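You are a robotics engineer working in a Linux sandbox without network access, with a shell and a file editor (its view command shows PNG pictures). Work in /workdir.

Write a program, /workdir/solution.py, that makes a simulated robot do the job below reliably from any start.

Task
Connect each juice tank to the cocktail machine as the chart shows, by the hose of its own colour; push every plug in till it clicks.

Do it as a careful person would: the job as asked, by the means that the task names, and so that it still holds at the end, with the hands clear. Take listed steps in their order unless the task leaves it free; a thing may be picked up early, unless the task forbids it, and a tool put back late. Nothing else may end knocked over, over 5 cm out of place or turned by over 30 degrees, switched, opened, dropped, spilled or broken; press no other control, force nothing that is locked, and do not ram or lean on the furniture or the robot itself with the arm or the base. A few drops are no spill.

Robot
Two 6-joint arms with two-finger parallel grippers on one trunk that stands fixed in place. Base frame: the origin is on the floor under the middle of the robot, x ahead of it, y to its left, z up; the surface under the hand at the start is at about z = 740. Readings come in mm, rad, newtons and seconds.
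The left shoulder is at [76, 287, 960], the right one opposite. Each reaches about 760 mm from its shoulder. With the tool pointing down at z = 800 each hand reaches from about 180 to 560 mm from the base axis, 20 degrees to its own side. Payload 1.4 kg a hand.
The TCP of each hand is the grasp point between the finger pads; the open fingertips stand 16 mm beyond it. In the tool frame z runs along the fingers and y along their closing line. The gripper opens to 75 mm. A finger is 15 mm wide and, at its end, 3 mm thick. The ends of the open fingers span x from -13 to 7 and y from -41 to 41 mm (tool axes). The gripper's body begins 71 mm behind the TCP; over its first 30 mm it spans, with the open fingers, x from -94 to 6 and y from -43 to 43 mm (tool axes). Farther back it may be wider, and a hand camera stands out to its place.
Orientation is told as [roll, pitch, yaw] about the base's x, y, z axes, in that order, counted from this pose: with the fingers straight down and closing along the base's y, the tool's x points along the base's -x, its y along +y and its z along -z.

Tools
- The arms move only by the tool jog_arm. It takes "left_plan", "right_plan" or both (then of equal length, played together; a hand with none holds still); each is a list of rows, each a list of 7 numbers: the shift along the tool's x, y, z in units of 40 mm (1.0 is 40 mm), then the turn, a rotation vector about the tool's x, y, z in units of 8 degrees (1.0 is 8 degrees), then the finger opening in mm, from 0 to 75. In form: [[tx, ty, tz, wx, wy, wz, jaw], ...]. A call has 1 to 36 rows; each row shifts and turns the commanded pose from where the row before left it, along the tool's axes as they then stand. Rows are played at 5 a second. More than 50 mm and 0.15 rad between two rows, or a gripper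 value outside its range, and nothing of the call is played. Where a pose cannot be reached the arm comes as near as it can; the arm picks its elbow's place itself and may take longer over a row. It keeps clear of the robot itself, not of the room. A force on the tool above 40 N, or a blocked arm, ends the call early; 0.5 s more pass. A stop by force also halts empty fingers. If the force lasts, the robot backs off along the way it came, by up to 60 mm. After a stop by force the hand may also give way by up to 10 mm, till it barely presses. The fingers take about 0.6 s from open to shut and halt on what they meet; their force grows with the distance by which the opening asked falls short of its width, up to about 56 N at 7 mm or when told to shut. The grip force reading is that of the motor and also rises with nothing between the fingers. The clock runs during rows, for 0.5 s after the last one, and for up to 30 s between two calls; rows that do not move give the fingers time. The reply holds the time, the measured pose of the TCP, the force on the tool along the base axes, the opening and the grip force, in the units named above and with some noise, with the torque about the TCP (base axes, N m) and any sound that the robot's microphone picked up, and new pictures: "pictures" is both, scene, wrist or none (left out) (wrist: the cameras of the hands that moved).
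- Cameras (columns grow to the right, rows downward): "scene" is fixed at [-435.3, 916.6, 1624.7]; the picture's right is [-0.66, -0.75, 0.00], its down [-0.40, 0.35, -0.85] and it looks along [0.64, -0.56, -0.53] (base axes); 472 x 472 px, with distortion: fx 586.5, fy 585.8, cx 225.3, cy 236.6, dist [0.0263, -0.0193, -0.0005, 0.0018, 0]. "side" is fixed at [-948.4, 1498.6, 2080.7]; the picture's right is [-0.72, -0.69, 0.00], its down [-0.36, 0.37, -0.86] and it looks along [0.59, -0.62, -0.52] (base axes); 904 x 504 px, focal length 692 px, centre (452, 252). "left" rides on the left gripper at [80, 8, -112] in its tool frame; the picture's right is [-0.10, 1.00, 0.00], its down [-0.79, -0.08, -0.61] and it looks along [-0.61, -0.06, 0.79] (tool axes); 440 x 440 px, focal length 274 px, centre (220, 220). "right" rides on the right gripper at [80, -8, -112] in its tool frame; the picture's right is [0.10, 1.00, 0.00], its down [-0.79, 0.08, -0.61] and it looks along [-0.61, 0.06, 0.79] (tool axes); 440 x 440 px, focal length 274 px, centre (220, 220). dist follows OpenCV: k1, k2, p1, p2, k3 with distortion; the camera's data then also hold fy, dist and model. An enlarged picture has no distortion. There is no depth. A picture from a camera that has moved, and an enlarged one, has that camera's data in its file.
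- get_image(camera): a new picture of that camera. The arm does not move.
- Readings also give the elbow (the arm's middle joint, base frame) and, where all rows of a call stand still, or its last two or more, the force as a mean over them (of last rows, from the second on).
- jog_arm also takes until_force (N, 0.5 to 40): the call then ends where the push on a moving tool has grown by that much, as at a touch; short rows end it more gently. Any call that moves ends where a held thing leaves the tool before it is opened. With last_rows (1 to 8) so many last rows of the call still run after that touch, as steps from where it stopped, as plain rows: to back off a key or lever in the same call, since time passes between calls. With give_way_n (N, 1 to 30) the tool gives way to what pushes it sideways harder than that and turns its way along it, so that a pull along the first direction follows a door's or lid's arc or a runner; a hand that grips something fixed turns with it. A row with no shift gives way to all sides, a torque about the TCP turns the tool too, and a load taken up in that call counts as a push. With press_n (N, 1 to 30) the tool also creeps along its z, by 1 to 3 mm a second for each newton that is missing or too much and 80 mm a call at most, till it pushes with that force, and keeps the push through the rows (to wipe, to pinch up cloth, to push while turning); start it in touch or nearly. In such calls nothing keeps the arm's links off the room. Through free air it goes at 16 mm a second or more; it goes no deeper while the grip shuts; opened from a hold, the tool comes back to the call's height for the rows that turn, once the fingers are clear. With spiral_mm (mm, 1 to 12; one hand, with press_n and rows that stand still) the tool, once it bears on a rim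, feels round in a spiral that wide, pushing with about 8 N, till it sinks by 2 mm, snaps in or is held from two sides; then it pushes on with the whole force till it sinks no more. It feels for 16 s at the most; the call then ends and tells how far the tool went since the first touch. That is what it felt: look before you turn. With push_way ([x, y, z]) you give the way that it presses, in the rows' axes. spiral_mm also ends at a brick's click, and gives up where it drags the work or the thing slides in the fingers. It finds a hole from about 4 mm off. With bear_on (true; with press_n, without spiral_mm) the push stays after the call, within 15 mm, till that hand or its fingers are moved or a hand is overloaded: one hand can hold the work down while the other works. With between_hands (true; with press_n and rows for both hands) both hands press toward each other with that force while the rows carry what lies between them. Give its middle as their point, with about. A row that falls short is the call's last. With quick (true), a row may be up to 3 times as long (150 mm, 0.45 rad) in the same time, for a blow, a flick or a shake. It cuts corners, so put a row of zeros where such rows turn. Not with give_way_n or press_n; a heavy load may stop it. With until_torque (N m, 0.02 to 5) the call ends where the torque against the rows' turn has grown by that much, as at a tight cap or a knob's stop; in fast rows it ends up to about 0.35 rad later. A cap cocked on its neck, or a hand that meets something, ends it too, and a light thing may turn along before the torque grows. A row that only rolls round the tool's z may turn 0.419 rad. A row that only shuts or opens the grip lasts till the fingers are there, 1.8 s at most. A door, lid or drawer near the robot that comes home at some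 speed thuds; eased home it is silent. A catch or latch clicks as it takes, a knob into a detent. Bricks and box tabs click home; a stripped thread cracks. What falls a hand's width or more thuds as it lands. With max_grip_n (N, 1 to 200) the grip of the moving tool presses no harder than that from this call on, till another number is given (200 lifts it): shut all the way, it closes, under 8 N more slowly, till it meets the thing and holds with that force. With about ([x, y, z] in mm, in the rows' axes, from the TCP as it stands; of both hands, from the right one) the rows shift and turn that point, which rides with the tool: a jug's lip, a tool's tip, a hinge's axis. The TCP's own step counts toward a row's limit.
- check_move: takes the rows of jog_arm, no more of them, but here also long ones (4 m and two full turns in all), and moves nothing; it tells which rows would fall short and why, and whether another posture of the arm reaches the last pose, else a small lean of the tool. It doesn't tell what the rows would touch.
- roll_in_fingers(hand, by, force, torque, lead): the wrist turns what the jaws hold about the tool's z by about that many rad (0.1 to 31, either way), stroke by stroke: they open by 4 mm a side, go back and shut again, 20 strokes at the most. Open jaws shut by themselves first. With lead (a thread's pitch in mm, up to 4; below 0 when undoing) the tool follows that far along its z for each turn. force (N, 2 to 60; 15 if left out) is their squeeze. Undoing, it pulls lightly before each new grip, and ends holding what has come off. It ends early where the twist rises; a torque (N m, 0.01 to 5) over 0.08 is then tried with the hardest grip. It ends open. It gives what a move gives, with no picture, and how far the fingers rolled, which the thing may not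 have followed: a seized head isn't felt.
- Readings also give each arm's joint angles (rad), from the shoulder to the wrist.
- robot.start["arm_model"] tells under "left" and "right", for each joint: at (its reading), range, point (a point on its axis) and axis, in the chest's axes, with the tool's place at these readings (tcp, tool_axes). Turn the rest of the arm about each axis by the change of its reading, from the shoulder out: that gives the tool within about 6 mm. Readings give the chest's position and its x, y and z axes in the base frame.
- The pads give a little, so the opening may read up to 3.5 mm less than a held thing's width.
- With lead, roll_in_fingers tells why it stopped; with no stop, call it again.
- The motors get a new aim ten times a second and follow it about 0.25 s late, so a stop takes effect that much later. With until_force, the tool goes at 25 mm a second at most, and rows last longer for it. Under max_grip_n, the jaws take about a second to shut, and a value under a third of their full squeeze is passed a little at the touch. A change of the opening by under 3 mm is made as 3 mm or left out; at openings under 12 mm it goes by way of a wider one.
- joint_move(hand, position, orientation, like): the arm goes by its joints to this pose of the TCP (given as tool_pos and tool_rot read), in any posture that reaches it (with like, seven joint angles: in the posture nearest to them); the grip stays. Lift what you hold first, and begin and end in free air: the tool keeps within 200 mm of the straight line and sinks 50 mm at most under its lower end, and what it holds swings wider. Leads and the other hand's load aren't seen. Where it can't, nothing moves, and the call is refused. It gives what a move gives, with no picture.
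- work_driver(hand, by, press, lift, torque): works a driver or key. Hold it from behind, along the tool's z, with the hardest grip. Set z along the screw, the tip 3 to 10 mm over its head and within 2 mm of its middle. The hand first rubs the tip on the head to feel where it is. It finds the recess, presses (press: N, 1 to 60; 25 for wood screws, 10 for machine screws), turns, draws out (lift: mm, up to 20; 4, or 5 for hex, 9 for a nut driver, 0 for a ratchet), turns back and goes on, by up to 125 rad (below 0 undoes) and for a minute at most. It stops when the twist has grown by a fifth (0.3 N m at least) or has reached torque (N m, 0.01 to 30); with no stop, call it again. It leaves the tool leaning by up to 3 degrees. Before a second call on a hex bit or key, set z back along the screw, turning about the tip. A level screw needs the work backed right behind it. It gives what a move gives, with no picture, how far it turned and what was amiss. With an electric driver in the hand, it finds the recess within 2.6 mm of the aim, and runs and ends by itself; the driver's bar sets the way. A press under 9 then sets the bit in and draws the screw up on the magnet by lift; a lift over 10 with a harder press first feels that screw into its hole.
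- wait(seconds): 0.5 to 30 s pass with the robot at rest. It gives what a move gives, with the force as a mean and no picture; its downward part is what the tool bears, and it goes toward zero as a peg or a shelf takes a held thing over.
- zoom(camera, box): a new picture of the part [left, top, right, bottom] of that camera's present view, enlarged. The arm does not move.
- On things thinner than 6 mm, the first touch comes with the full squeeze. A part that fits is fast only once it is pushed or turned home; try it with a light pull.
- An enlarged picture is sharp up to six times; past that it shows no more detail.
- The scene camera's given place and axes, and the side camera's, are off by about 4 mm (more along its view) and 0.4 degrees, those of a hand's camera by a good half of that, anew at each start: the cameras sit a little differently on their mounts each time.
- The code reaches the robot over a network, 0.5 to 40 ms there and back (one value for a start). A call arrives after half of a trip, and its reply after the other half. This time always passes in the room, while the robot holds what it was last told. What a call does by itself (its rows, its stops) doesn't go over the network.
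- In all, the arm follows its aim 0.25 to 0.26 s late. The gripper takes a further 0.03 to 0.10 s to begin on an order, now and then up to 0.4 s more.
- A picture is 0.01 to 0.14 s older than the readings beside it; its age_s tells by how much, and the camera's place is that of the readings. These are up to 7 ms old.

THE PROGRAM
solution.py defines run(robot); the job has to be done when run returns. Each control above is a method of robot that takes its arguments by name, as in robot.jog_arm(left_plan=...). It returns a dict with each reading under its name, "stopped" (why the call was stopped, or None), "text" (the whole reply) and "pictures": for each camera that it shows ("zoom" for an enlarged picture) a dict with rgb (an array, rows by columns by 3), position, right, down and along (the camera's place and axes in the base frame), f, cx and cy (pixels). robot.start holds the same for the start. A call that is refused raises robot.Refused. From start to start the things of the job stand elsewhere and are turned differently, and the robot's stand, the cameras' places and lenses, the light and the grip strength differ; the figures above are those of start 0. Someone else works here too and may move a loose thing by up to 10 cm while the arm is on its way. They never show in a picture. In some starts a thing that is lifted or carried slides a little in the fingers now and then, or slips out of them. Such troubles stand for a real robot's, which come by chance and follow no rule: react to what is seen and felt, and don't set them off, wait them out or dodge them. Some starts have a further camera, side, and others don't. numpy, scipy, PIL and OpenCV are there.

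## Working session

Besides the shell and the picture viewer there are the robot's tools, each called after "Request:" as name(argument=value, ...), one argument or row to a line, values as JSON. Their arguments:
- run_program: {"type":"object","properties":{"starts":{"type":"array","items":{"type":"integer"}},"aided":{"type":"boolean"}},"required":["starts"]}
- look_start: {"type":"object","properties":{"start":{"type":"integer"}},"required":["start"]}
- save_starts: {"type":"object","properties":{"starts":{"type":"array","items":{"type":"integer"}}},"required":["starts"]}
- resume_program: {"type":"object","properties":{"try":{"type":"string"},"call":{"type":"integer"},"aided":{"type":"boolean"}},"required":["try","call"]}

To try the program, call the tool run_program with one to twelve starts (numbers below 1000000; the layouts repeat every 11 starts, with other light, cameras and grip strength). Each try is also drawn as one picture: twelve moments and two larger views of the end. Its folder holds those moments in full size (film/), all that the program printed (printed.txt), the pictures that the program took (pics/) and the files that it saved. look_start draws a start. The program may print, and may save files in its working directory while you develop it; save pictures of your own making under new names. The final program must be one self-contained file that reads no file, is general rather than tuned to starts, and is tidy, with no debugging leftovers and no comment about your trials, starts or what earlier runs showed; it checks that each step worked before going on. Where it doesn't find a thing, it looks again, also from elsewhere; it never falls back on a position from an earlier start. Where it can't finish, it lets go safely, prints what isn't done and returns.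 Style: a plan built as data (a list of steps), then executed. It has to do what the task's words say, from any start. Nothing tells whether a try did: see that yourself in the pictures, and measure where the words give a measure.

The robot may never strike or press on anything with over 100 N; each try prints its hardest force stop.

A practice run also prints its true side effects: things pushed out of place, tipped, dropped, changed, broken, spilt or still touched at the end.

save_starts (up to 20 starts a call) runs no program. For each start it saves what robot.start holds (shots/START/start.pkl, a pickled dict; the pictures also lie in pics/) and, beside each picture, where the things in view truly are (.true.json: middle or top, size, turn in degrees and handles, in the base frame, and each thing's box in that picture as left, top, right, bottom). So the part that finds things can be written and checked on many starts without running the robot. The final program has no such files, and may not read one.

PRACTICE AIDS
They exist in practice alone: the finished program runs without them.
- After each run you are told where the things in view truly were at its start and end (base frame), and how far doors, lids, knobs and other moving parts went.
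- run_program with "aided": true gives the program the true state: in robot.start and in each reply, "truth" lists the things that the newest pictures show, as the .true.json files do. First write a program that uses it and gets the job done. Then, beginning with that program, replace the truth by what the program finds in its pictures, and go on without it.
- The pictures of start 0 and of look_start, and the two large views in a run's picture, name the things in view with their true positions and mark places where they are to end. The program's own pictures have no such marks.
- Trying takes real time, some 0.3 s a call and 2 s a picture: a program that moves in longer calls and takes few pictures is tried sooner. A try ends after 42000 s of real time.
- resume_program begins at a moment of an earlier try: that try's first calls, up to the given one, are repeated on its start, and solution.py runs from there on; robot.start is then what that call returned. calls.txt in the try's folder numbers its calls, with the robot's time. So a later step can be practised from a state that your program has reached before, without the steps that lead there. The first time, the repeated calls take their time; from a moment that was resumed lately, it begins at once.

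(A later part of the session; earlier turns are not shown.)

View /workdir/tmp/a.png

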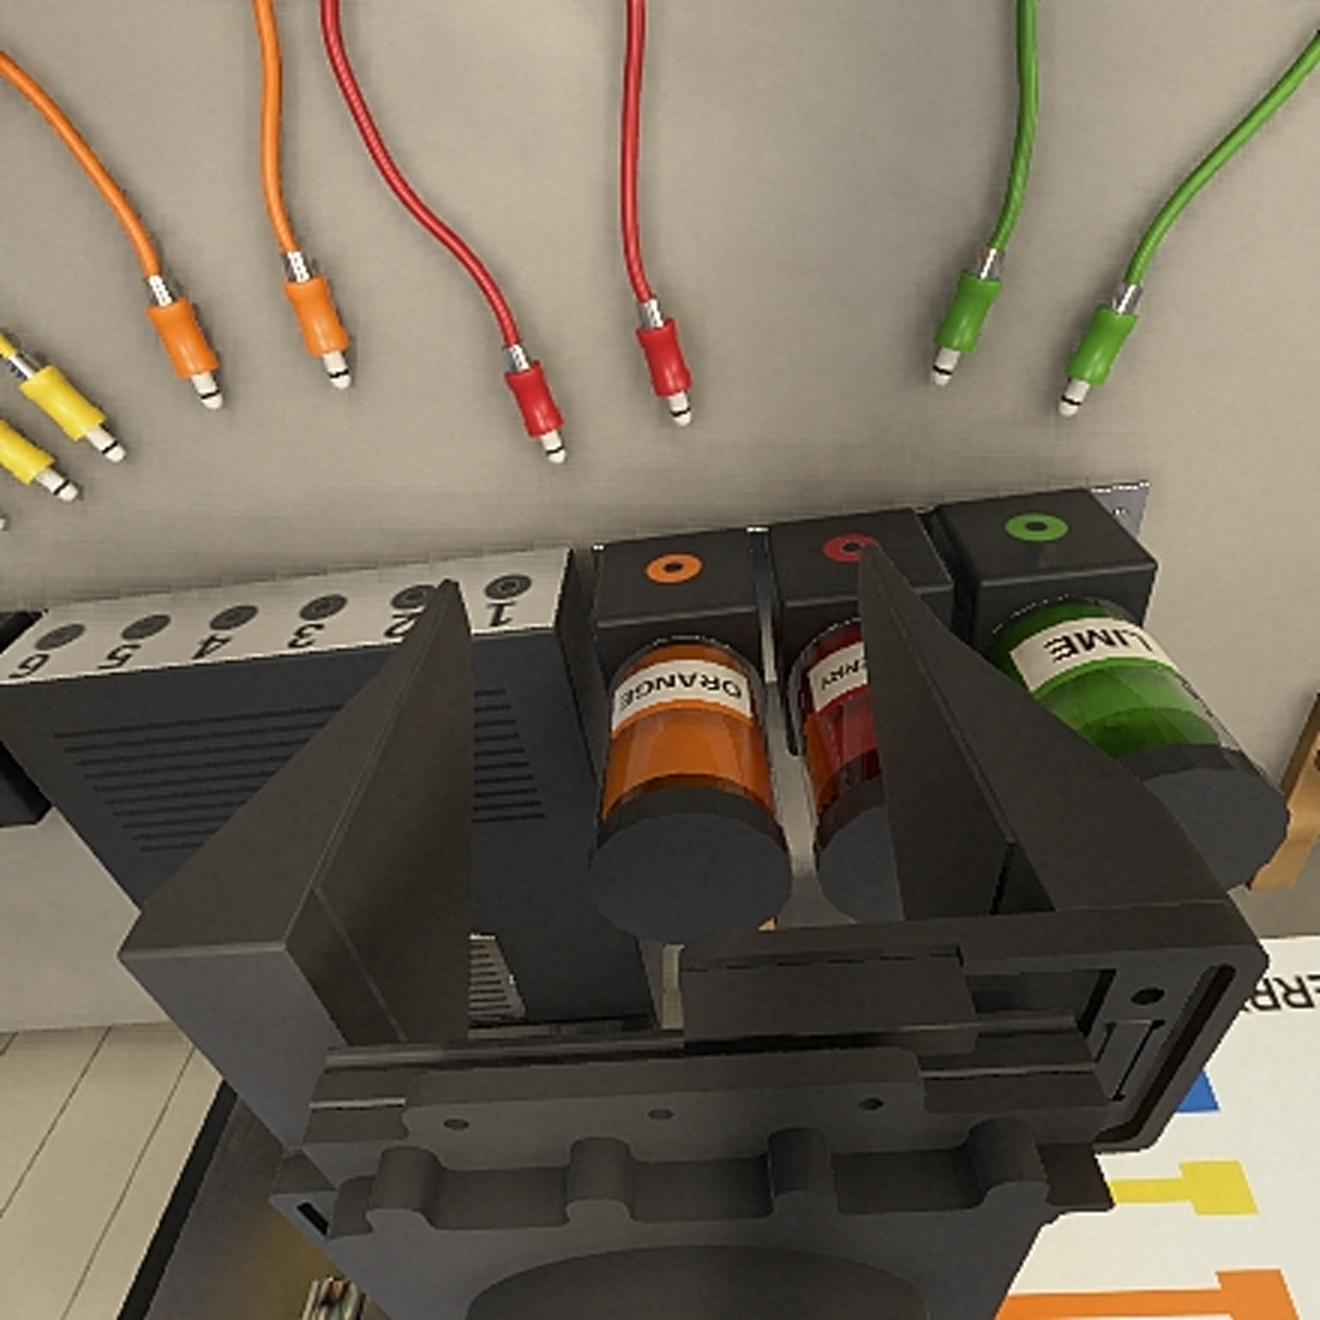

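```bash
cd /workdir; mkdir -p dev; cat > dev/base0.py <<'EOF'
import numpy as np, pickle, os, time, cv2
from scipy.spatial.transform import Rotation as Rot
R0=np.diag([-1.,1,-1])
def rpy2R(rpy): return Rot.from_euler('xyz',rpy).as_matrix()@R0
def pose(yaw,pitch,roll=0):
    return (Rot.from_euler('z',yaw,degrees=True)*Rot.from_euler('x',roll,degrees=True)*Rot.from_euler('y',-pitch,degrees=True)).as_matrix()@R0
LOG=[]
def rec(tag,r,**kw):
    d=dict(r); d['tag']=tag; d.update(kw); LOG.append(d); return r
def dump(): pickle.dump(LOG,open('log.pkl','wb'))
class Arm:
    def __init__(s,robot,h):
        s.robot=robot; s.h=h; s.r=robot.start
        s.p=np.array(s.r[h+'_tool_pos']); s.R=rpy2R(s.r[h+'_tool_rot']); s.jaw=75
    def meas(s): return np.array(s.r[s.h+'_tool_pos']), rpy2R(s.r[s.h+'_tool_rot'])
    def rows(s,p,R,jaw,step=25,astep=0.1):
        p=np.array(p,float)
        rv=Rot.from_matrix(s.R.T@R).as_rotvec()
        n=int(max(1,np.ceil(np.linalg.norm(p-s.p)/step),np.ceil(np.linalg.norm(rv)/astep)))
        out=[];Rc=s.R
        for i in range(n):
            out.append([*(Rc.T@(p-s.p)/n/40),*(np.degrees(rv/n)/8),jaw])
            Rc=Rc@Rot.from_rotvec(rv/n).as_matrix()
        return [[float(x) for x in r] for r in out]
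    def go(s,p,R,jaw=None,tag='',step=25,hold=0,**kw):
        if jaw is not None: s.jaw=jaw
        rows=s.rows(p,R,s.jaw,step)+[[0,0,0,0,0,0,s.jaw]]*hold
        s.r=s.robot.jog_arm(**{s.h+'_plan':rows},**kw)
        s.p=np.array(p,float); s.R=R
        mp,mR=s.meas()
        print(tag,s.h,'cmd',s.p.round(1),'err',(mp-s.p).round(1),'rot',np.degrees(Rot.from_matrix(mR@R.T).as_rotvec()).round(2),'F',s.r[s.h+'_contact_force'],'open',s.r[s.h+'_opening'],s.r['stopped'])
        return rec(tag,s.r,cmd_p=s.p,cmd_R=s.R,hand=s.h)
EOF
cat > dev/e1.py <<'EOF'
def run(robot):
    print(os.getcwd(), dir(robot))
    L=Arm(robot,'left'); R=Arm(robot,'right')
    rec('start',robot.start)
    r=R.go([280,-330,950],pose(0,20),tag='r0')
    print(r['text']); print(r.keys())
    for i in range(2): R.go(R.p,R.R,tag='still')
    for k,(p,yaw,pitch) in enumerate([([330,200,900],0,20),([380,200,850],0,40),([400,280,820],0,40),([400,150,820],0,40),([400,50,820],0,40),([400,-30,820],0,40)]):
        L.go(p,pose(yaw,pitch),tag=f'l{k}',pictures='both')
        r=rec('zoom',robot.zoom(camera='left',box=[110,60,330,280]))
        if k==0: print(r['text'], r.keys(), {a:(b if a!='rgb' else b.shape) for a,b in r['pictures']['zoom'].items()})
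    L.go([400,250,820],pose(0,40),tag='lside',pictures='both')
    rec('zoom',robot.zoom(camera='scene',box=[100,50,400,350]))
    for k,(p,yaw,pitch) in enumerate([([380,-280,850],0,40),([400,-200,820],0,40),([400,-100,820],0,40),([400,0,820],0,40)]):
        R.go(p,pose(yaw,pitch),tag=f'r{k}',pictures='both')
        r=rec('zoom',robot.zoom(camera='right',box=[110,60,330,280]))
    dump()
EOF
cat dev/base0.py dev/e1.py > solution.py
```

```text
(no output)
```

Request:
run_program(
  starts=[9],
  aided=true,
)

```text
start 9: the program ran to its end; ended at 22 s after 25 calls; force stops 0; side effects: none; picture: runs/002_start9/film.png
truly, at the start (base frame, mm): green hose middle [297.0, 311.0, 744.0]; green hose plug middle [396.0, 375.0, 748.0], turned -71.0 degrees; green hose plug middle [414.0, 318.0, 748.0], turned -73.0 degrees; red hose middle [305.0, 216.0, 747.0]; red hose plug middle [413.0, 192.0, 748.0], turned -117.0 degrees; red hose plug middle [408.0, 171.0, 748.0], turned -100.0 degrees; orange hose middle [253.0, 73.0, 744.0]; orange hose plug middle [370.0, 83.0, 748.0], turned -100.0 degrees; orange hose plug middle [360.0, 24.0, 748.0], turned -100.0 degrees; yellow hose middle [252.0, -139.0, 746.0]; yellow hose plug middle [363.0, -151.0, 749.0], turned -81.0 degrees; yellow hose plug middle [365.0, -106.0, 748.0], turned -88.0 degrees; blue hose middle [278.0, -180.0, 744.0]; blue hose plug middle [367.0, -253.0, 748.0], turned -112.0 degrees; blue hose plug middle [396.0, -200.0, 748.0], turned -115.0 degrees; purple hose middle [276.0, -448.0, 744.0]
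truly, at the end (base frame, mm): green hose middle [297.0, 311.0, 744.0]; green hose plug middle [396.0, 375.0, 748.0], turned -71.0 degrees; green hose plug middle [414.0, 318.0, 748.0], turned -73.0 degrees; red hose middle [305.0, 216.0, 747.0]; red hose plug middle [413.0, 192.0, 748.0], turned -117.0 degrees; red hose plug middle [408.0, 171.0, 748.0], turned -100.0 degrees; orange hose middle [253.0, 73.0, 744.0]; orange hose plug middle [370.0, 83.0, 748.0], turned -100.0 degrees; orange hose plug middle [360.0, 24.0, 748.0], turned -100.0 degrees; yellow hose middle [252.0, -139.0, 746.0]; yellow hose plug middle [363.0, -151.0, 749.0], turned -81.0 degrees; yellow hose plug middle [365.0, -106.0, 748.0], turned -88.0 degrees; blue hose middle [278.0, -180.0, 744.0]; blue hose plug middle [367.0, -253.0, 748.0], turned -112.0 degrees; blue hose plug middle [396.0, -200.0, 748.0], turned -115.0 degrees; purple hose middle [276.0, -448.0, 744.0]
.134, -0.332, 0.0, 2.208, 0.955, 1.545, -0.105]
right_elbow: [-5.9, -291.2, 1210.0]
right joints allow a turn about the tool's z of: [2.443, -2.094]
chest position: [0.1, -0.2, 960.0]
chest axes: [[1.0, 0.0, 0.0], [0.0, 1.0, 0.0], [0.0, 0.0, 1.0]]
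dict_keys(['stopped', 'text', 't', 'left_tool_pos', 'left_tool_rot', 'left_contact_force', 'left_torque', 'left_opening', 'left_gripper_force', 'left_joint angles', 'left_elbow', 'right_tool_pos', 'right_tool_rot', 'right_contact_force', 'right_torque', 'right_opening', 'right_gripper_force', 'right_joint angles', 'right_elbow', "right joints allow a turn about the tool's z of", 'chest position', 'chest axes', 'truth', 'pictures'])
still right cmd [ 280. -330.  950.] err [ 0.4 -0.5  1.1] rot [-0.48  0.86 -0.46] F [2.4, 0.4, 1.8] open 74.9 None
still right cmd [ 280. -330.  950.] err [ 0.4 -0.5  1.1] rot [-0.48  0.86 -0.46] F [2.3, 0.3, 1.0] open 74.9 None
l0 left cmd [330. 200. 900.] err [-9.3 -1.2 -2. ] rot [-0.02  3.1   0.69] F [2.2, -2.6, 0.5] open 74.9 None
2.00 times; it has an f, cx and cy of its own dict_keys(['stopped', 'text', '2.00 times; it has an f, cx and cy of its own', 'truth', 'pictures']) {'position': array([212.2, 205. , 980.9]), 'right': array([0.0858, 0.9959, 0.0274]), 'down': array([ 0.5689, -0.0716,  0.8193]), 'along': array([ 0.8179, -0.0548, -0.5727]), 'f': 547.6, 'cx': 220.0, 'cy': 320.0, 'age_s': 0.078, 'rgb': (440, 440, 3)}
l1 left cmd [380. 200. 850.] err [-9.6 -0.8 -0.4] rot [-0.41  2.99  0.08] F [0.6, -0.2, 1.9] open 74.9 None
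l2 left cmd [400. 280. 820.] err [0.  0.5 3. ] rot [0.3  0.41 1.75] F [0.2, -0.3, 1.9] open 74.9 None
l3 left cmd [400. 150. 820.] err [-0.3 -0.5  2.4] rot [-0.75 -0.62 -1.55] F [-1.6, 2.4, 1.0] open 74.9 None
l4 left cmd [400.  50. 820.] err [ 2.3 -2.9  4.6] rot [-1.44 -0.68 -1.45] F [-1.6, 2.9, -0.5] open 74.9 None
l5 left cmd [400. -30. 820.] err [ 1.7 -2.8  6.6] rot [-1.53 -0.4  -1.07] F [-1.3, 3.3, 0.3] open 74.9 None
lside left cmd [400. 250. 820.] err [-1.8  2.  -5.3] rot [0.6  1.62 1.88] F [2.7, -0.5, -0.9] open 74.9 None
r0 right cmd [ 380. -280.  850.] err [-7.7 -0.2  0.8] rot [0.07 2.59 0.87] F [0.8, -0.5, 0.6] open 74.9 None
r1 right cmd [ 400. -200.  820.] err [-8.2 -3.3 -2.5] rot [-0.2   1.49  1.46] F [-2.4, -1.5, 0.1] open 74.9 None
r2 right cmd [ 400. -100.  820.] err [1.5 1.4 5.3] rot [ 1.23 -0.79  1.56] F [-2.6, -2.0, 0.9] open 74.9 None
r3 right cmd [400.   0. 820.] err [1.  3.9 6. ] rot [ 1.7  -0.68  1.22] F [-0.7, -2.2, 1.4] open 74.9 None
```

```bash
cd /workdir; ls -R runs/002_start9 | head -100; head -30 runs/002_start9/printed.txt; cat runs/002_start9/calls.txt | cut -c1-200
```

```text
runs/002_start9:
calls.txt
film
film.png
log.pkl
pics
printed.txt
solution.py

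runs/002_start9/film:
00_0s.png
01_5s.png
02_7s.png
03_8s.png
04_10s.png
05_11s.png
06_16s.png
07_17s.png
08_19s.png
09_20s.png
10_22s.png
11_22s.png

runs/002_start9/pics:
000_left.json
000_left.png
000_right.json
000_right.png
000_scene.json
000_scene.png
000_side.json
000_side.png
004_left.json
004_left.png
004_scene.json
004_scene.png
005_zoom.json
005_zoom.png
006_left.json
006_left.png
006_scene.json
006_scene.png
007_zoom.json
007_zoom.png
008_left.json
008_left.png
008_scene.json
008_scene.png
009_zoom.json
009_zoom.png
010_left.json
010_left.png
010_scene.json
010_scene.png
011_zoom.json
011_zoom.png
012_left.json
012_left.png
012_scene.json
012_scene.png
013_zoom.json
013_zoom.png
014_left.json
014_left.png
014_scene.json
014_scene.png
015_zoom.json
015_zoom.png
016_left.json
016_left.png
016_scene.json
016_scene.png
017_zoom.json
017_zoom.png
018_right.json
018_right.png
018_scene.json
018_scene.png
019_zoom.json
019_zoom.png
020_right.json
020_right.png
020_scene.json
020_scene.png
021_zoom.json
021_zoom.png
022_right.json
022_right.png
022_scene.json
022_scene.png
023_zoom.json
023_zoom.png
024_right.json
024_right.png
024_scene.json
024_scene.png
025_zoom.json
025_zoom.png
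/workdir/runs/002_start9 ['Refused', '__class__', '__copy__', '__deepcopy__', '__delattr__', '__dict__', '__dir__', '__doc__', '__eq__', '__firstlineno__', '__format__', '__ge__', '__getattr__', '__getattribute__', '__getstate__', '__gt__', '__hash__', '__init__', '__init_subclass__', '__le__', '__lt__', '__module__', '__ne__', '__new__', '__reduce__', '__reduce_ex__', '__repr__', '__setattr__', '__sizeof__', '__static_attributes__', '__str__', '__subclasshook__', '__weakref__', '_answer', '_n', 'start']
r0 right cmd [ 280. -330.  950.] err [-4.6  0.8  1. ] rot [-0.35  2.13 -1.62] F [1.0, 0.4, 1.9] open 74.9 None
t: 1.8
left_tool_pos: [259.7, 78.3, 989.2]
left_tool_rot: [-0.014, 0.002, -0.009]
left_contact_force: [0.0, -0.2, 0.2]
left_torque: [0.0, -0.04, 0.0]
left_opening: 74.9
left_gripper_force: 0.1
left_joint angles: [0.733, 0.213, 0.0, 1.552, 1.368, 1.559, 0.724]
left_elbow: [116.0, 248.8, 1218.1]
right_tool_pos: [275.4, -329.2, 951.0]
right_tool_rot: [-0.007, -0.312, -0.026]
right_contact_force: [1.0, 0.4, 1.9]
right_torque: [0.0, -0.02, -0.01]
right_opening: 74.9
right_gripper_force: 0.1
right_joint angles: [-0.134, -0.332, 0.0, 2.208, 0.955, 1.545, -0.105]
right_elbow: [-5.9, -291.2, 1210.0]
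right joints allow a turn about the tool's z of: [2.443, -2.094]
chest position: [0.1, -0.2, 960.0]
chest axes: [[1.0, 0.0, 0.0], [0.0, 1.0, 0.0], [0.0, 0.0, 1.0]]
dict_keys(['stopped', 'text', 't', 'left_tool_pos', 'left_tool_rot', 'left_contact_force', 'left_torque', 'left_opening', 'left_gripper_force', 'left_joint angles', 'left_elbow', 'right_tool_pos', 'right_tool_rot', 'right_contact_force', 'right_torque', 'right_opening', 'right_gripper_force', 'right_joint angles', 'right_elbow', "right joints allow a turn about the tool's z of", 'chest position', 'chest axes', 'truth', 'pictures'])
still right cmd [ 280. -330.  950.] err [ 0.4 -0.5  1.1] rot [-0.48  0.86 -0.46] F [2.4, 0.4, 1.8] open 74.9 None
still right cmd [ 280. -330.  950.] err [ 0.4 -0.5  1.1] rot [-0.48  0.86 -0.46] F [2.3, 0.3, 1.0] open 74.9 None
l0 left cmd [330. 200. 900.] err [-9.3 -1.2 -2. ] rot [-0.02  3.1   0.69] F [2.2, -2.6, 0.5] open 74.9 None
2.00 times; it has an f, cx and cy of its own dict_keys(['stopped', 'text', '2.00 times; it has an f, cx and cy of its own', 'truth', 'pictures']) {'position': array([212.2, 205. , 980.9]), 'right': array([0.0858, 0.9959, 0.0274]), 'down': array([ 0.5689, -0.0716,  0.8193]), 'along': array([ 0.8179, -0.0548, -0.5727]), 'f': 547.6, 'cx': 220.0, 'cy': 320.0, 'age_s': 0.078, 'rgb': (440, 440, 3)}
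l1 left cmd [380. 200. 850.] err [-9.6 -0.8 -0.4] rot [-0.41  2.99  0.08] F [0.6, -0.2, 1.9] open 74.9 None
l2 left cmd [400. 280. 820.] err [0.  0.5 3. ] rot [0.3  0.41 1.75] F [0.2, -0.3, 1.9] open 74.9 None
l3 left cmd [400. 150. 820.] err [-0.3 -0.5  2.4] rot [-0.75 -0.62 -1.55] F [-1.6, 2.4, 1.0] open 74.9 None
1 1.8 s jog_arm
2 2.5 s jog_arm
3 3.2 s jog_arm
4 5.2 s jog_arm
5 5.2 s zoom
6 6.6 s jog_arm
7 6.7 s zoom
8 8.0 s jog_arm
9 8.1 s zoom
10 9.8 s jog_arm
11 9.8 s zoom
12 11.2 s jog_arm
13 11.2 s zoom
14 12.6 s jog_arm
15 12.6 s zoom
16 15.6 s jog_arm
17 15.6 s zoom
18 17.4 s jog_arm
19 17.4 s zoom
20 18.8 s jog_arm
21 18.8 s zoom
22 20.2 s jog_arm
23 20.2 s zoom
24 21.6 s jog_arm
25 21.6 s zoom
```

View /workdir/runs/002_start9/film.png

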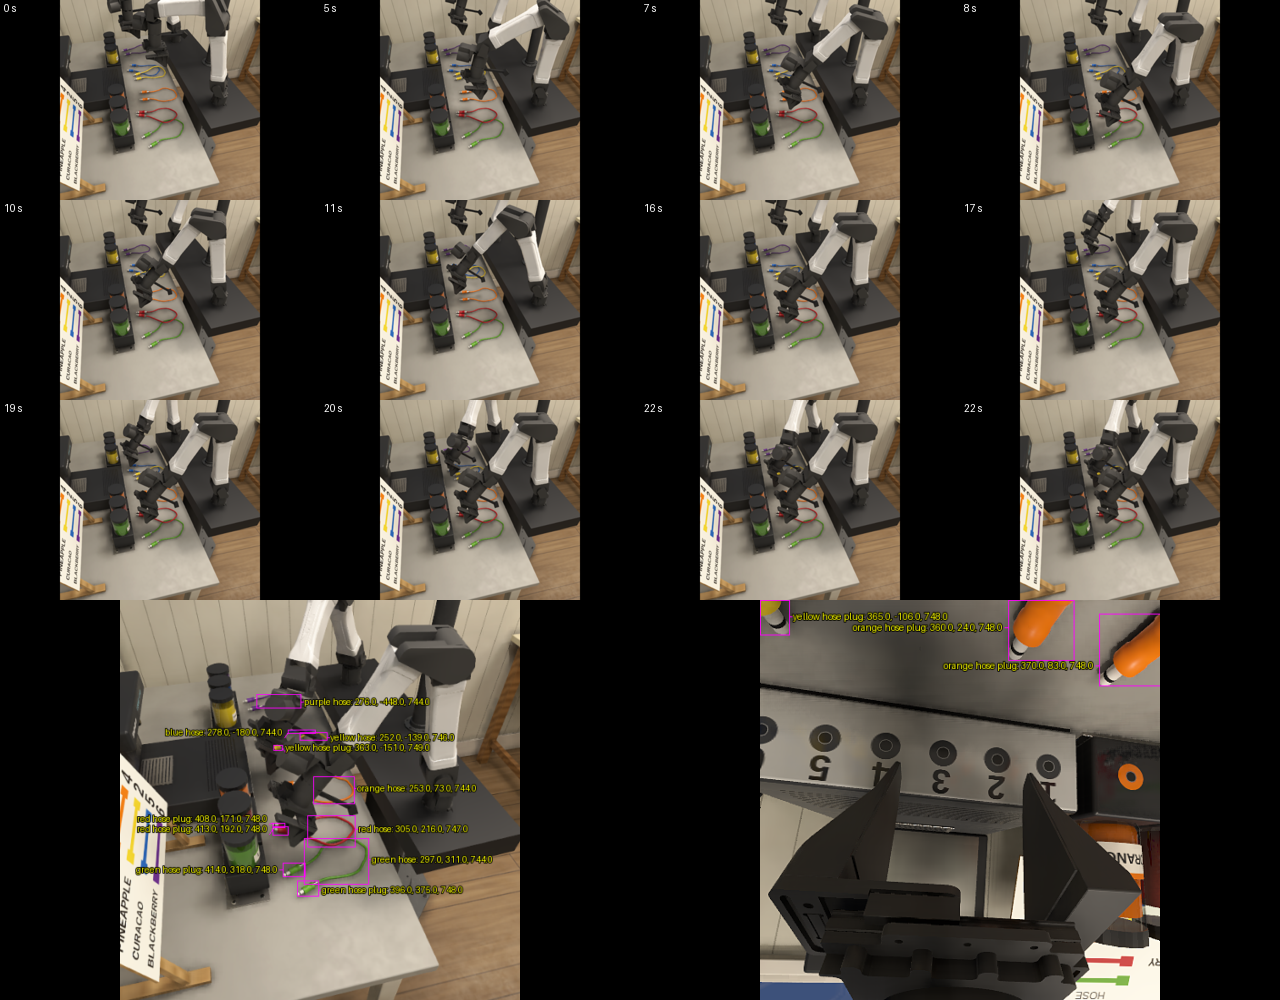

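```bash
cd /workdir; cat > dev/mont.py <<'EOF'
import sys,cv2,numpy as np,glob,os
def mont(files,out,cols=4,size=440,rot=False):
    ims=[]
    for f in files:
        im=cv2.imread(f) if isinstance(f,str) else f
        if rot: im=im[::-1,::-1].copy()
        s=size/max(im.shape[:2]); im=cv2.resize(im,None,fx=s,fy=s,interpolation=cv2.INTER_AREA if s<1 else cv2.INTER_CUBIC)
        c=np.zeros((size,size,3),np.uint8); c[:im.shape[0],:im.shape[1]]=im[:size,:size]
        if isinstance(f,str): cv2.putText(c,os.path.basename(f)[:-4],(3,14),0,.5,(0,255,255),1)
        ims.append(c)
    while len(ims)%cols: ims.append(np.zeros_like(ims[0]))
    cv2.imwrite(out,np.vstack([np.hstack(ims[i:i+cols]) for i in range(0,len(ims),cols)]))
if __name__=='__main__':
    mont(sys.argv[4:],'/workdir/tmp/a.png',int(sys.argv[1]),int(sys.argv[2]),int(sys.argv[3]))
EOF
P=runs/002_start9/pics; python3 dev/mont.py 4 440 1 $P/004_left.png $P/006_left.png $P/008_left.png $P/010_left.png $P/012_left.png $P/018_right.png $P/020_right.png $P/022_right.png $P/009_zoom.png $P/011_zoom.png $P/013_zoom.png $P/023_zoom.png; cp $P/017_zoom.png tmp/b.png
```

```text
(no output)
```

View /workdir/tmp/a.png

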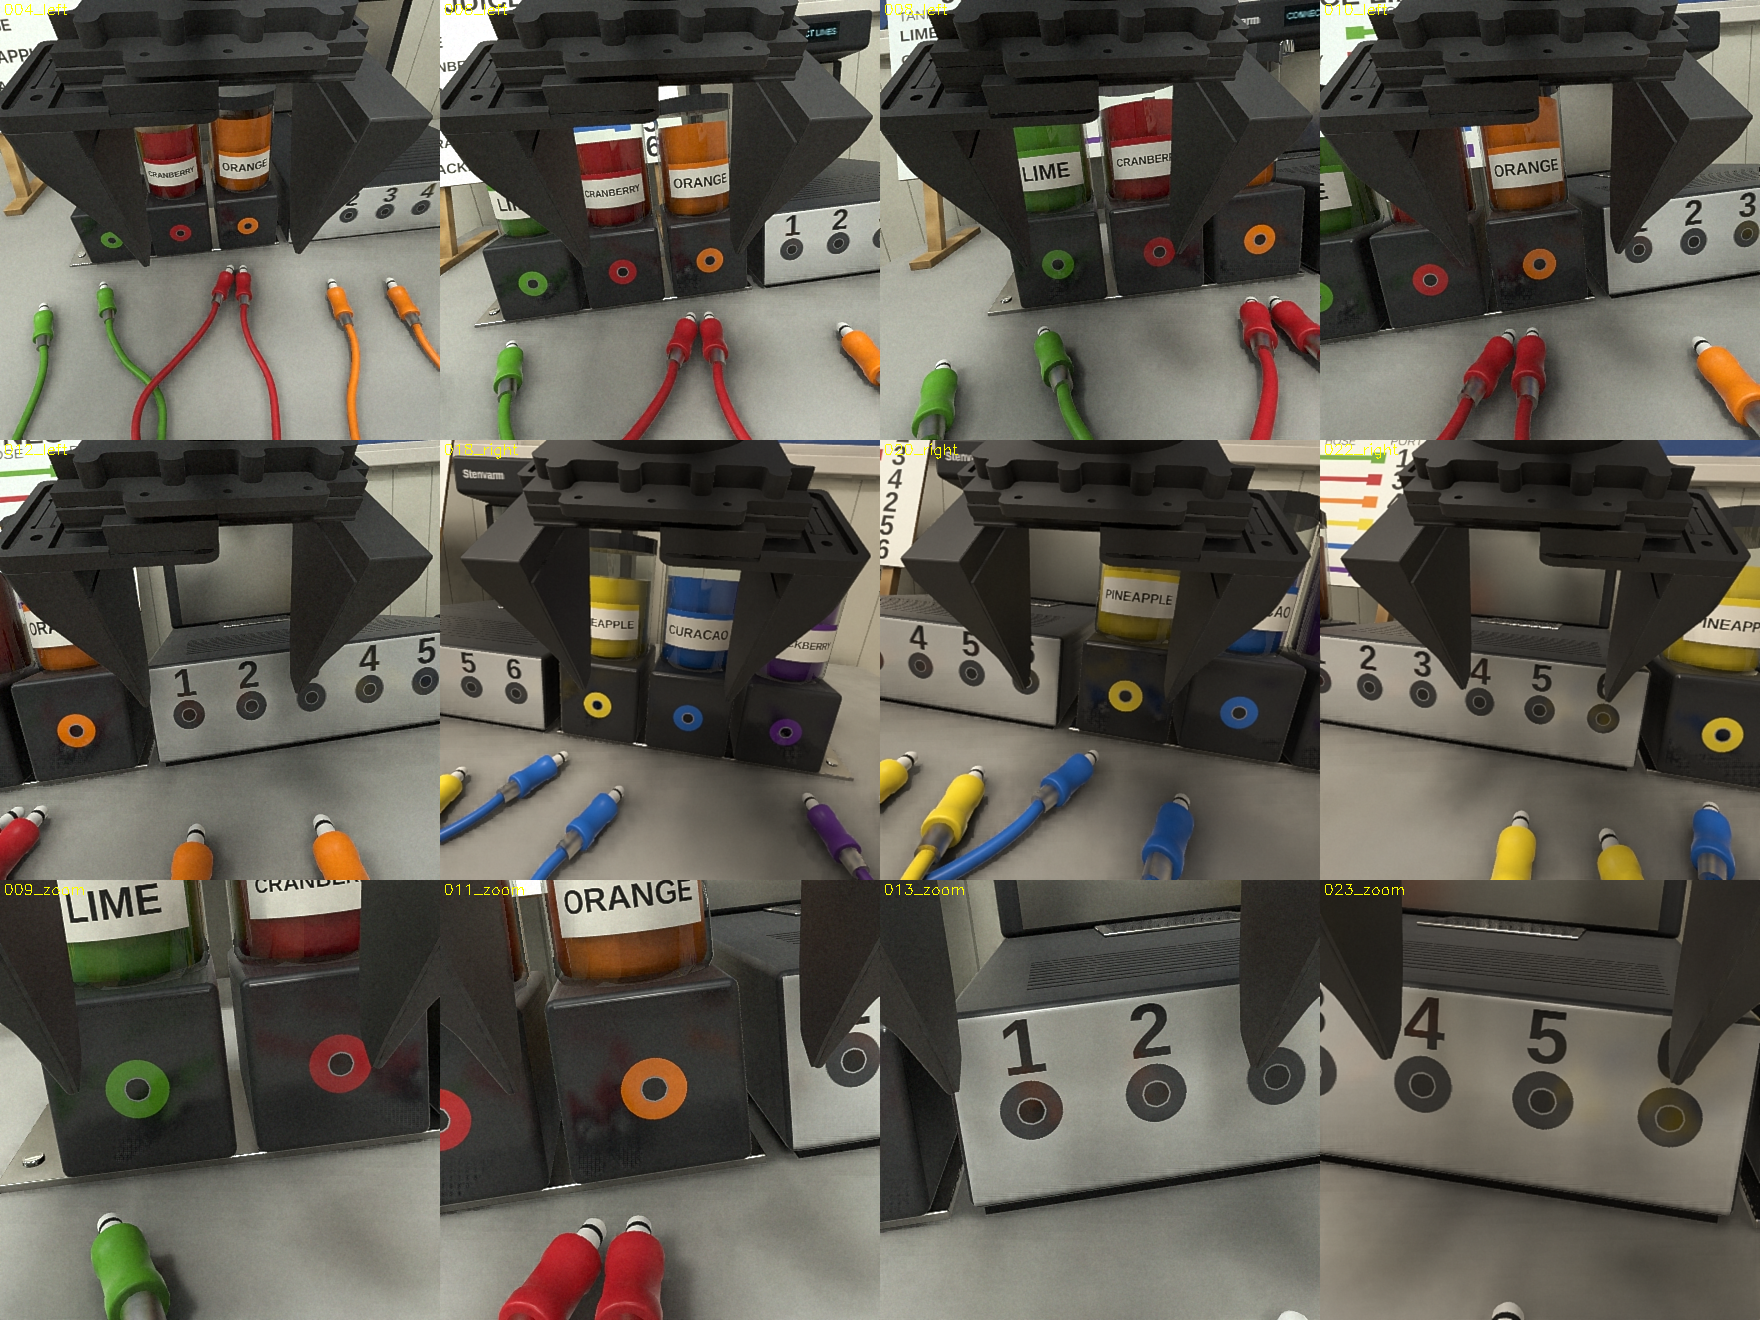

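View /workdir/tmp/b.png

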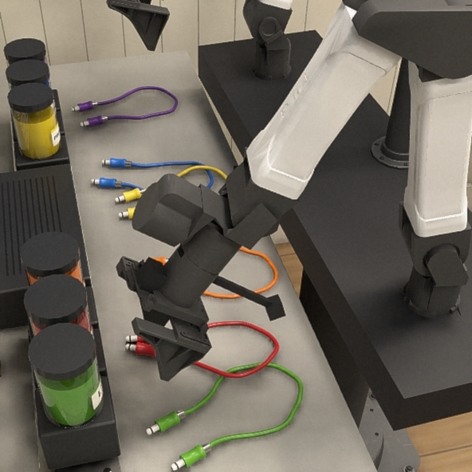

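```bash
cd /workdir; cat > dev/t1.py <<'EOF'
import numpy as np, json, pickle
from scipy.optimize import least_squares
from scipy.spatial.transform import Rotation as Rot
P='runs/002_start9/pics/'
# upright coords (as in the montage) -> raw = 439-x
obs={
'004_left':dict(g=(111,240),r=(180,233),o=(248,226),p2=(349,215),p3=(386,211),p4=(422,207)),
'006_left':dict(g=(93,284),r=(183,271),o=(269.5,260),p1=(351.5,249),p2=(398,244),A=(325,205),B=(323,285)),
'008_left':dict(g=(178,264),r=(279,252),o=(379,240)),
'010_left':dict(r=(110,280),o=(220,264),p1=(319,249),p2=(373,241),p3=(426,234),A=(285,203),B=(291,291)),
'012_left':dict(o=(76,291),p1=(189,274),p2=(251,266),p3=(311,257),p4=(369,249),p5=(425,241),A=(152,230),B=(162,323)),
'018_right':dict(p5=(31,247),p6=(74,253),y=(157,265),b=(247,278),u=(346,293),C=(110,218),D=(104,289)),
'020_right':dict(p4=(40,226),p5=(91,233),y=(245,256),b=(359,273),C=(188,203),D=(177,285)),
'022_right':dict(p2=(49,247),p3=(103,254),p4=(160,262),p5=(219,270),p6=(283,279),y=(402,295),C=(329,230),D=(316,330)),
}
names=sorted({k for o in obs.values() for k in o})
cams={k:json.load(open(P+k+'.json')) for k in obs}
def res(x):
    X=dict(zip(names,x[:3*len(names)].reshape(-1,3))); d=x[3*len(names):].reshape(-1,6); out=[]
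    for (k,o),e in zip(obs.items(),d):
        c=cams[k]; R=np.array([c['right'],c['down'],c['along']])@Rot.from_rotvec(e[3:]).as_matrix().T; p=np.array(c['position'])+e[:3]
        for n,uv in o.items():
            q=R@(X[n]-p); out+=[(c['f']*q[0]/q[2]+220-(440-uv[0]-.5))/.5,(c['f']*q[1]/q[2]+220-(440-uv[1]-.5))/.5]
        out+=list(e[:3]/3)+list(e[3:]/.03)
    return np.array(out)
x0=np.r_[np.tile([510,0,780.],len(names)),np.zeros(6*len(obs))]
s=least_squares(res,x0)
for n,X in zip(names,s.x.reshape(-1,3)): print(n,X.round(1))
print(s.x[3*len(names):].reshape(-1,6)*[1,1,1,57.3,57.3,57.3]//.1/10, s.cost)
EOF
python3 dev/t1.py; python3 -c "
import pickle
for i in range(20):
    s=pickle.load(open(f'shots/{i}/start.pkl','rb'))
    print(i,[(s['pictures'][c]['f'],'dist' in s['pictures'][c]) for c in ('left','right')], s['chest position'], s['arm_model']['left']['point'][0])
"
```

```text
A [457.7 102.2 825.6]
B [448.2 105.  758.4]
C [ 467.1 -164.3  820.6]
D [ 455.6 -163.2  753.5]
b [ 449.7 -295.3  788.2]
g [438.8 298.  789.6]
o [440.1 155.5 792.6]
p1 [449.8  80.8 789.6]
p2 [452.6  36.1 788.2]
p3 [452.2  -7.6 788.6]
p4 [452.  -50.6 788.7]
p5 [452.8 -92.8 788.1]
p6 [ 453.  -136.2  787.5]
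r [439.7 227.7 791.2]
u [21696.  -8716.6 -9873.7]
y [ 458.2 -213.7  785.2]
[[ 5.1 -0.7 -6.4 -0.1  1.9 -1. ]
 [ 0.2 -0.3  1.3  1.8  1.3 -0.5]
 [-2.2 -3.9  0.5  0.   0.3 -2.2]
 [ 0.3  8.4  4.9  2.9  0.1 -0.8]
 [-5.  -0.9 -2.6  5.5 -3.3  3.1]
 [-3.4 -3.9  1.7 -1.4  0.   2.6]
 [-1.8  4.7  2.7 -2.5 -0.9  0.6]
 [ 6.3 -3.9 -2.5 -2.2 -1.5  2.5]] 129.32849350212504
0 [(273.8, False), (273.8, False)] [0.1, 0.2, 959.9] [60.0, 300.0, -40.9]
1 [(273.8, False), (273.8, False)] [-0.2, -0.1, 959.9] [60.0, 300.0, -40.9]
2 [(273.8, False), (273.8, False)] [-0.1, -0.1, 960.1] [60.0, 300.0, -40.9]
3 [(273.8, False), (273.8, False)] [0.1, 0.1, 960.1] [60.0, 300.0, -40.9]
4 [(273.8, False), (273.8, False)] [0.1, 0.0, 959.8] [60.0, 300.0, -40.9]
5 [(273.8, False), (273.8, False)] [-0.3, 0.0, 959.9] [60.0, 300.0, -40.9]
6 [(273.8, False), (273.8, False)] [0.2, -0.1, 959.9] [60.0, 300.0, -40.9]
7 [(273.8, False), (273.8, False)] [-0.1, 0.1, 960.1] [60.0, 300.0, -40.9]
8 [(273.8, False), (273.8, False)] [-0.0, 0.0, 960.1] [60.0, 300.0, -40.9]
9 [(273.8, False), (273.8, False)] [0.1, -0.2, 960.0] [60.0, 300.0, -40.9]
10 [(273.8, False), (273.8, False)] [0.0, 0.0, 960.1] [60.0, 300.0, -40.9]
11 [(273.8, False), (273.8, False)] [-0.1, 0.1, 960.0] [60.0, 300.0, -40.9]
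12 [(273.8, False), (273.8, False)] [0.0, -0.1, 960.2] [60.0, 300.0, -40.9]
13 [(273.8, False), (273.8, False)] [-0.0, -0.0, 960.1] [60.0, 300.0, -40.9]
14 [(273.8, False), (273.8, False)] [-0.0, -0.0, 960.0] [60.0, 300.0, -40.9]
15 [(273.8, False), (273.8, False)] [0.1, -0.1, 960.0] [60.0, 300.0, -40.9]
16 [(273.8, False), (273.8, False)] [0.1, -0.0, 959.9] [60.0, 300.0, -40.9]
17 [(273.8, False), (273.8, False)] [-0.1, 0.1, 959.9] [60.0, 300.0, -40.9]
18 [(273.8, False), (273.8, False)] [-0.1, 0.2, 960.0] [60.0, 300.0, -40.9]
19 [(273.8, False), (273.8, False)] [-0.1, -0.0, 959.9] [60.0, 300.0, -40.9]
```

```bash
cd /workdir; cat > dev/e2.py <<'EOF'
def proj(c,X):
    q=np.array([c['right'],c['down'],c['along']])@(np.array(X)-c['position'])
    return np.array([c['f']*q[0]/q[2]+c['cx'],c['f']*q[1]/q[2]+c['cy']])
def run(robot):
    A={h:Arm(robot,h) for h in ('left','right')}
    rec('start',robot.start)
    rng=np.random.default_rng(1)
    A['right'].go([280,-380,980],pose(0,20),tag='park')
    for h,sg in (('left',1),('right',-1)):
        a=A[h]
        a.go([320,sg*200,950],pose(0,20),tag='init')
        for i in range(4):
            r=robot.wait(seconds=0.5); a.r=r; print('wait',a.meas()[0]-a.p)
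        if h=='left':
            a.go([360,200,830],pose(0,40),tag='steps')
            for d in [[0,0,0]]*2+[[0,1,0]]*5+[[0,-1,0]]*5+[[0,0,1]]*4+[[0,0,-1]]*4+[[1,0,0]]*4+[[-1,0,0]]*4:
                a.go(a.p+d,a.R,tag='step')
        for i in range(26):
            y=sg*(400-i*17+rng.uniform(-50,50))
            p=[rng.uniform(310,375),y,rng.uniform(815,900)]
            yaw=rng.uniform(-35,35)-y/20; pitch=rng.uniform(15,48)
            a.go(p,pose(yaw,pitch,rng.uniform(-5,5)),tag='cal',hold=2,pictures='wrist')
        a.go([280,sg*380,980],pose(0,20),tag='park')
    a=A['left']
    plug=[t for t in robot.start['truth'] if t['name']=='orange hose plug'] if isinstance(robot.start['truth'],list) else None
    print(type(robot.start['truth']))
    r=a.go([400,60,880],pose(0,-10),tag='top',hold=2,pictures='wrist')
    for t in r['truth']:
        if 'plug' in t['name'] and 'orange' in t['name']:
            print(t)
            b=t['box']; c=np.array([(b[0]+b[2])/2,(b[1]+b[3])/2]).clip(45,395)
            rec('zoomplug',robot.zoom(camera='left',box=[int(c[0]-45),int(c[1]-45),int(c[0]+45),int(c[1]+45)]))
    dump()
EOF
cat dev/base0.py dev/e2.py > solution.py
```

```text
(no output)
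```

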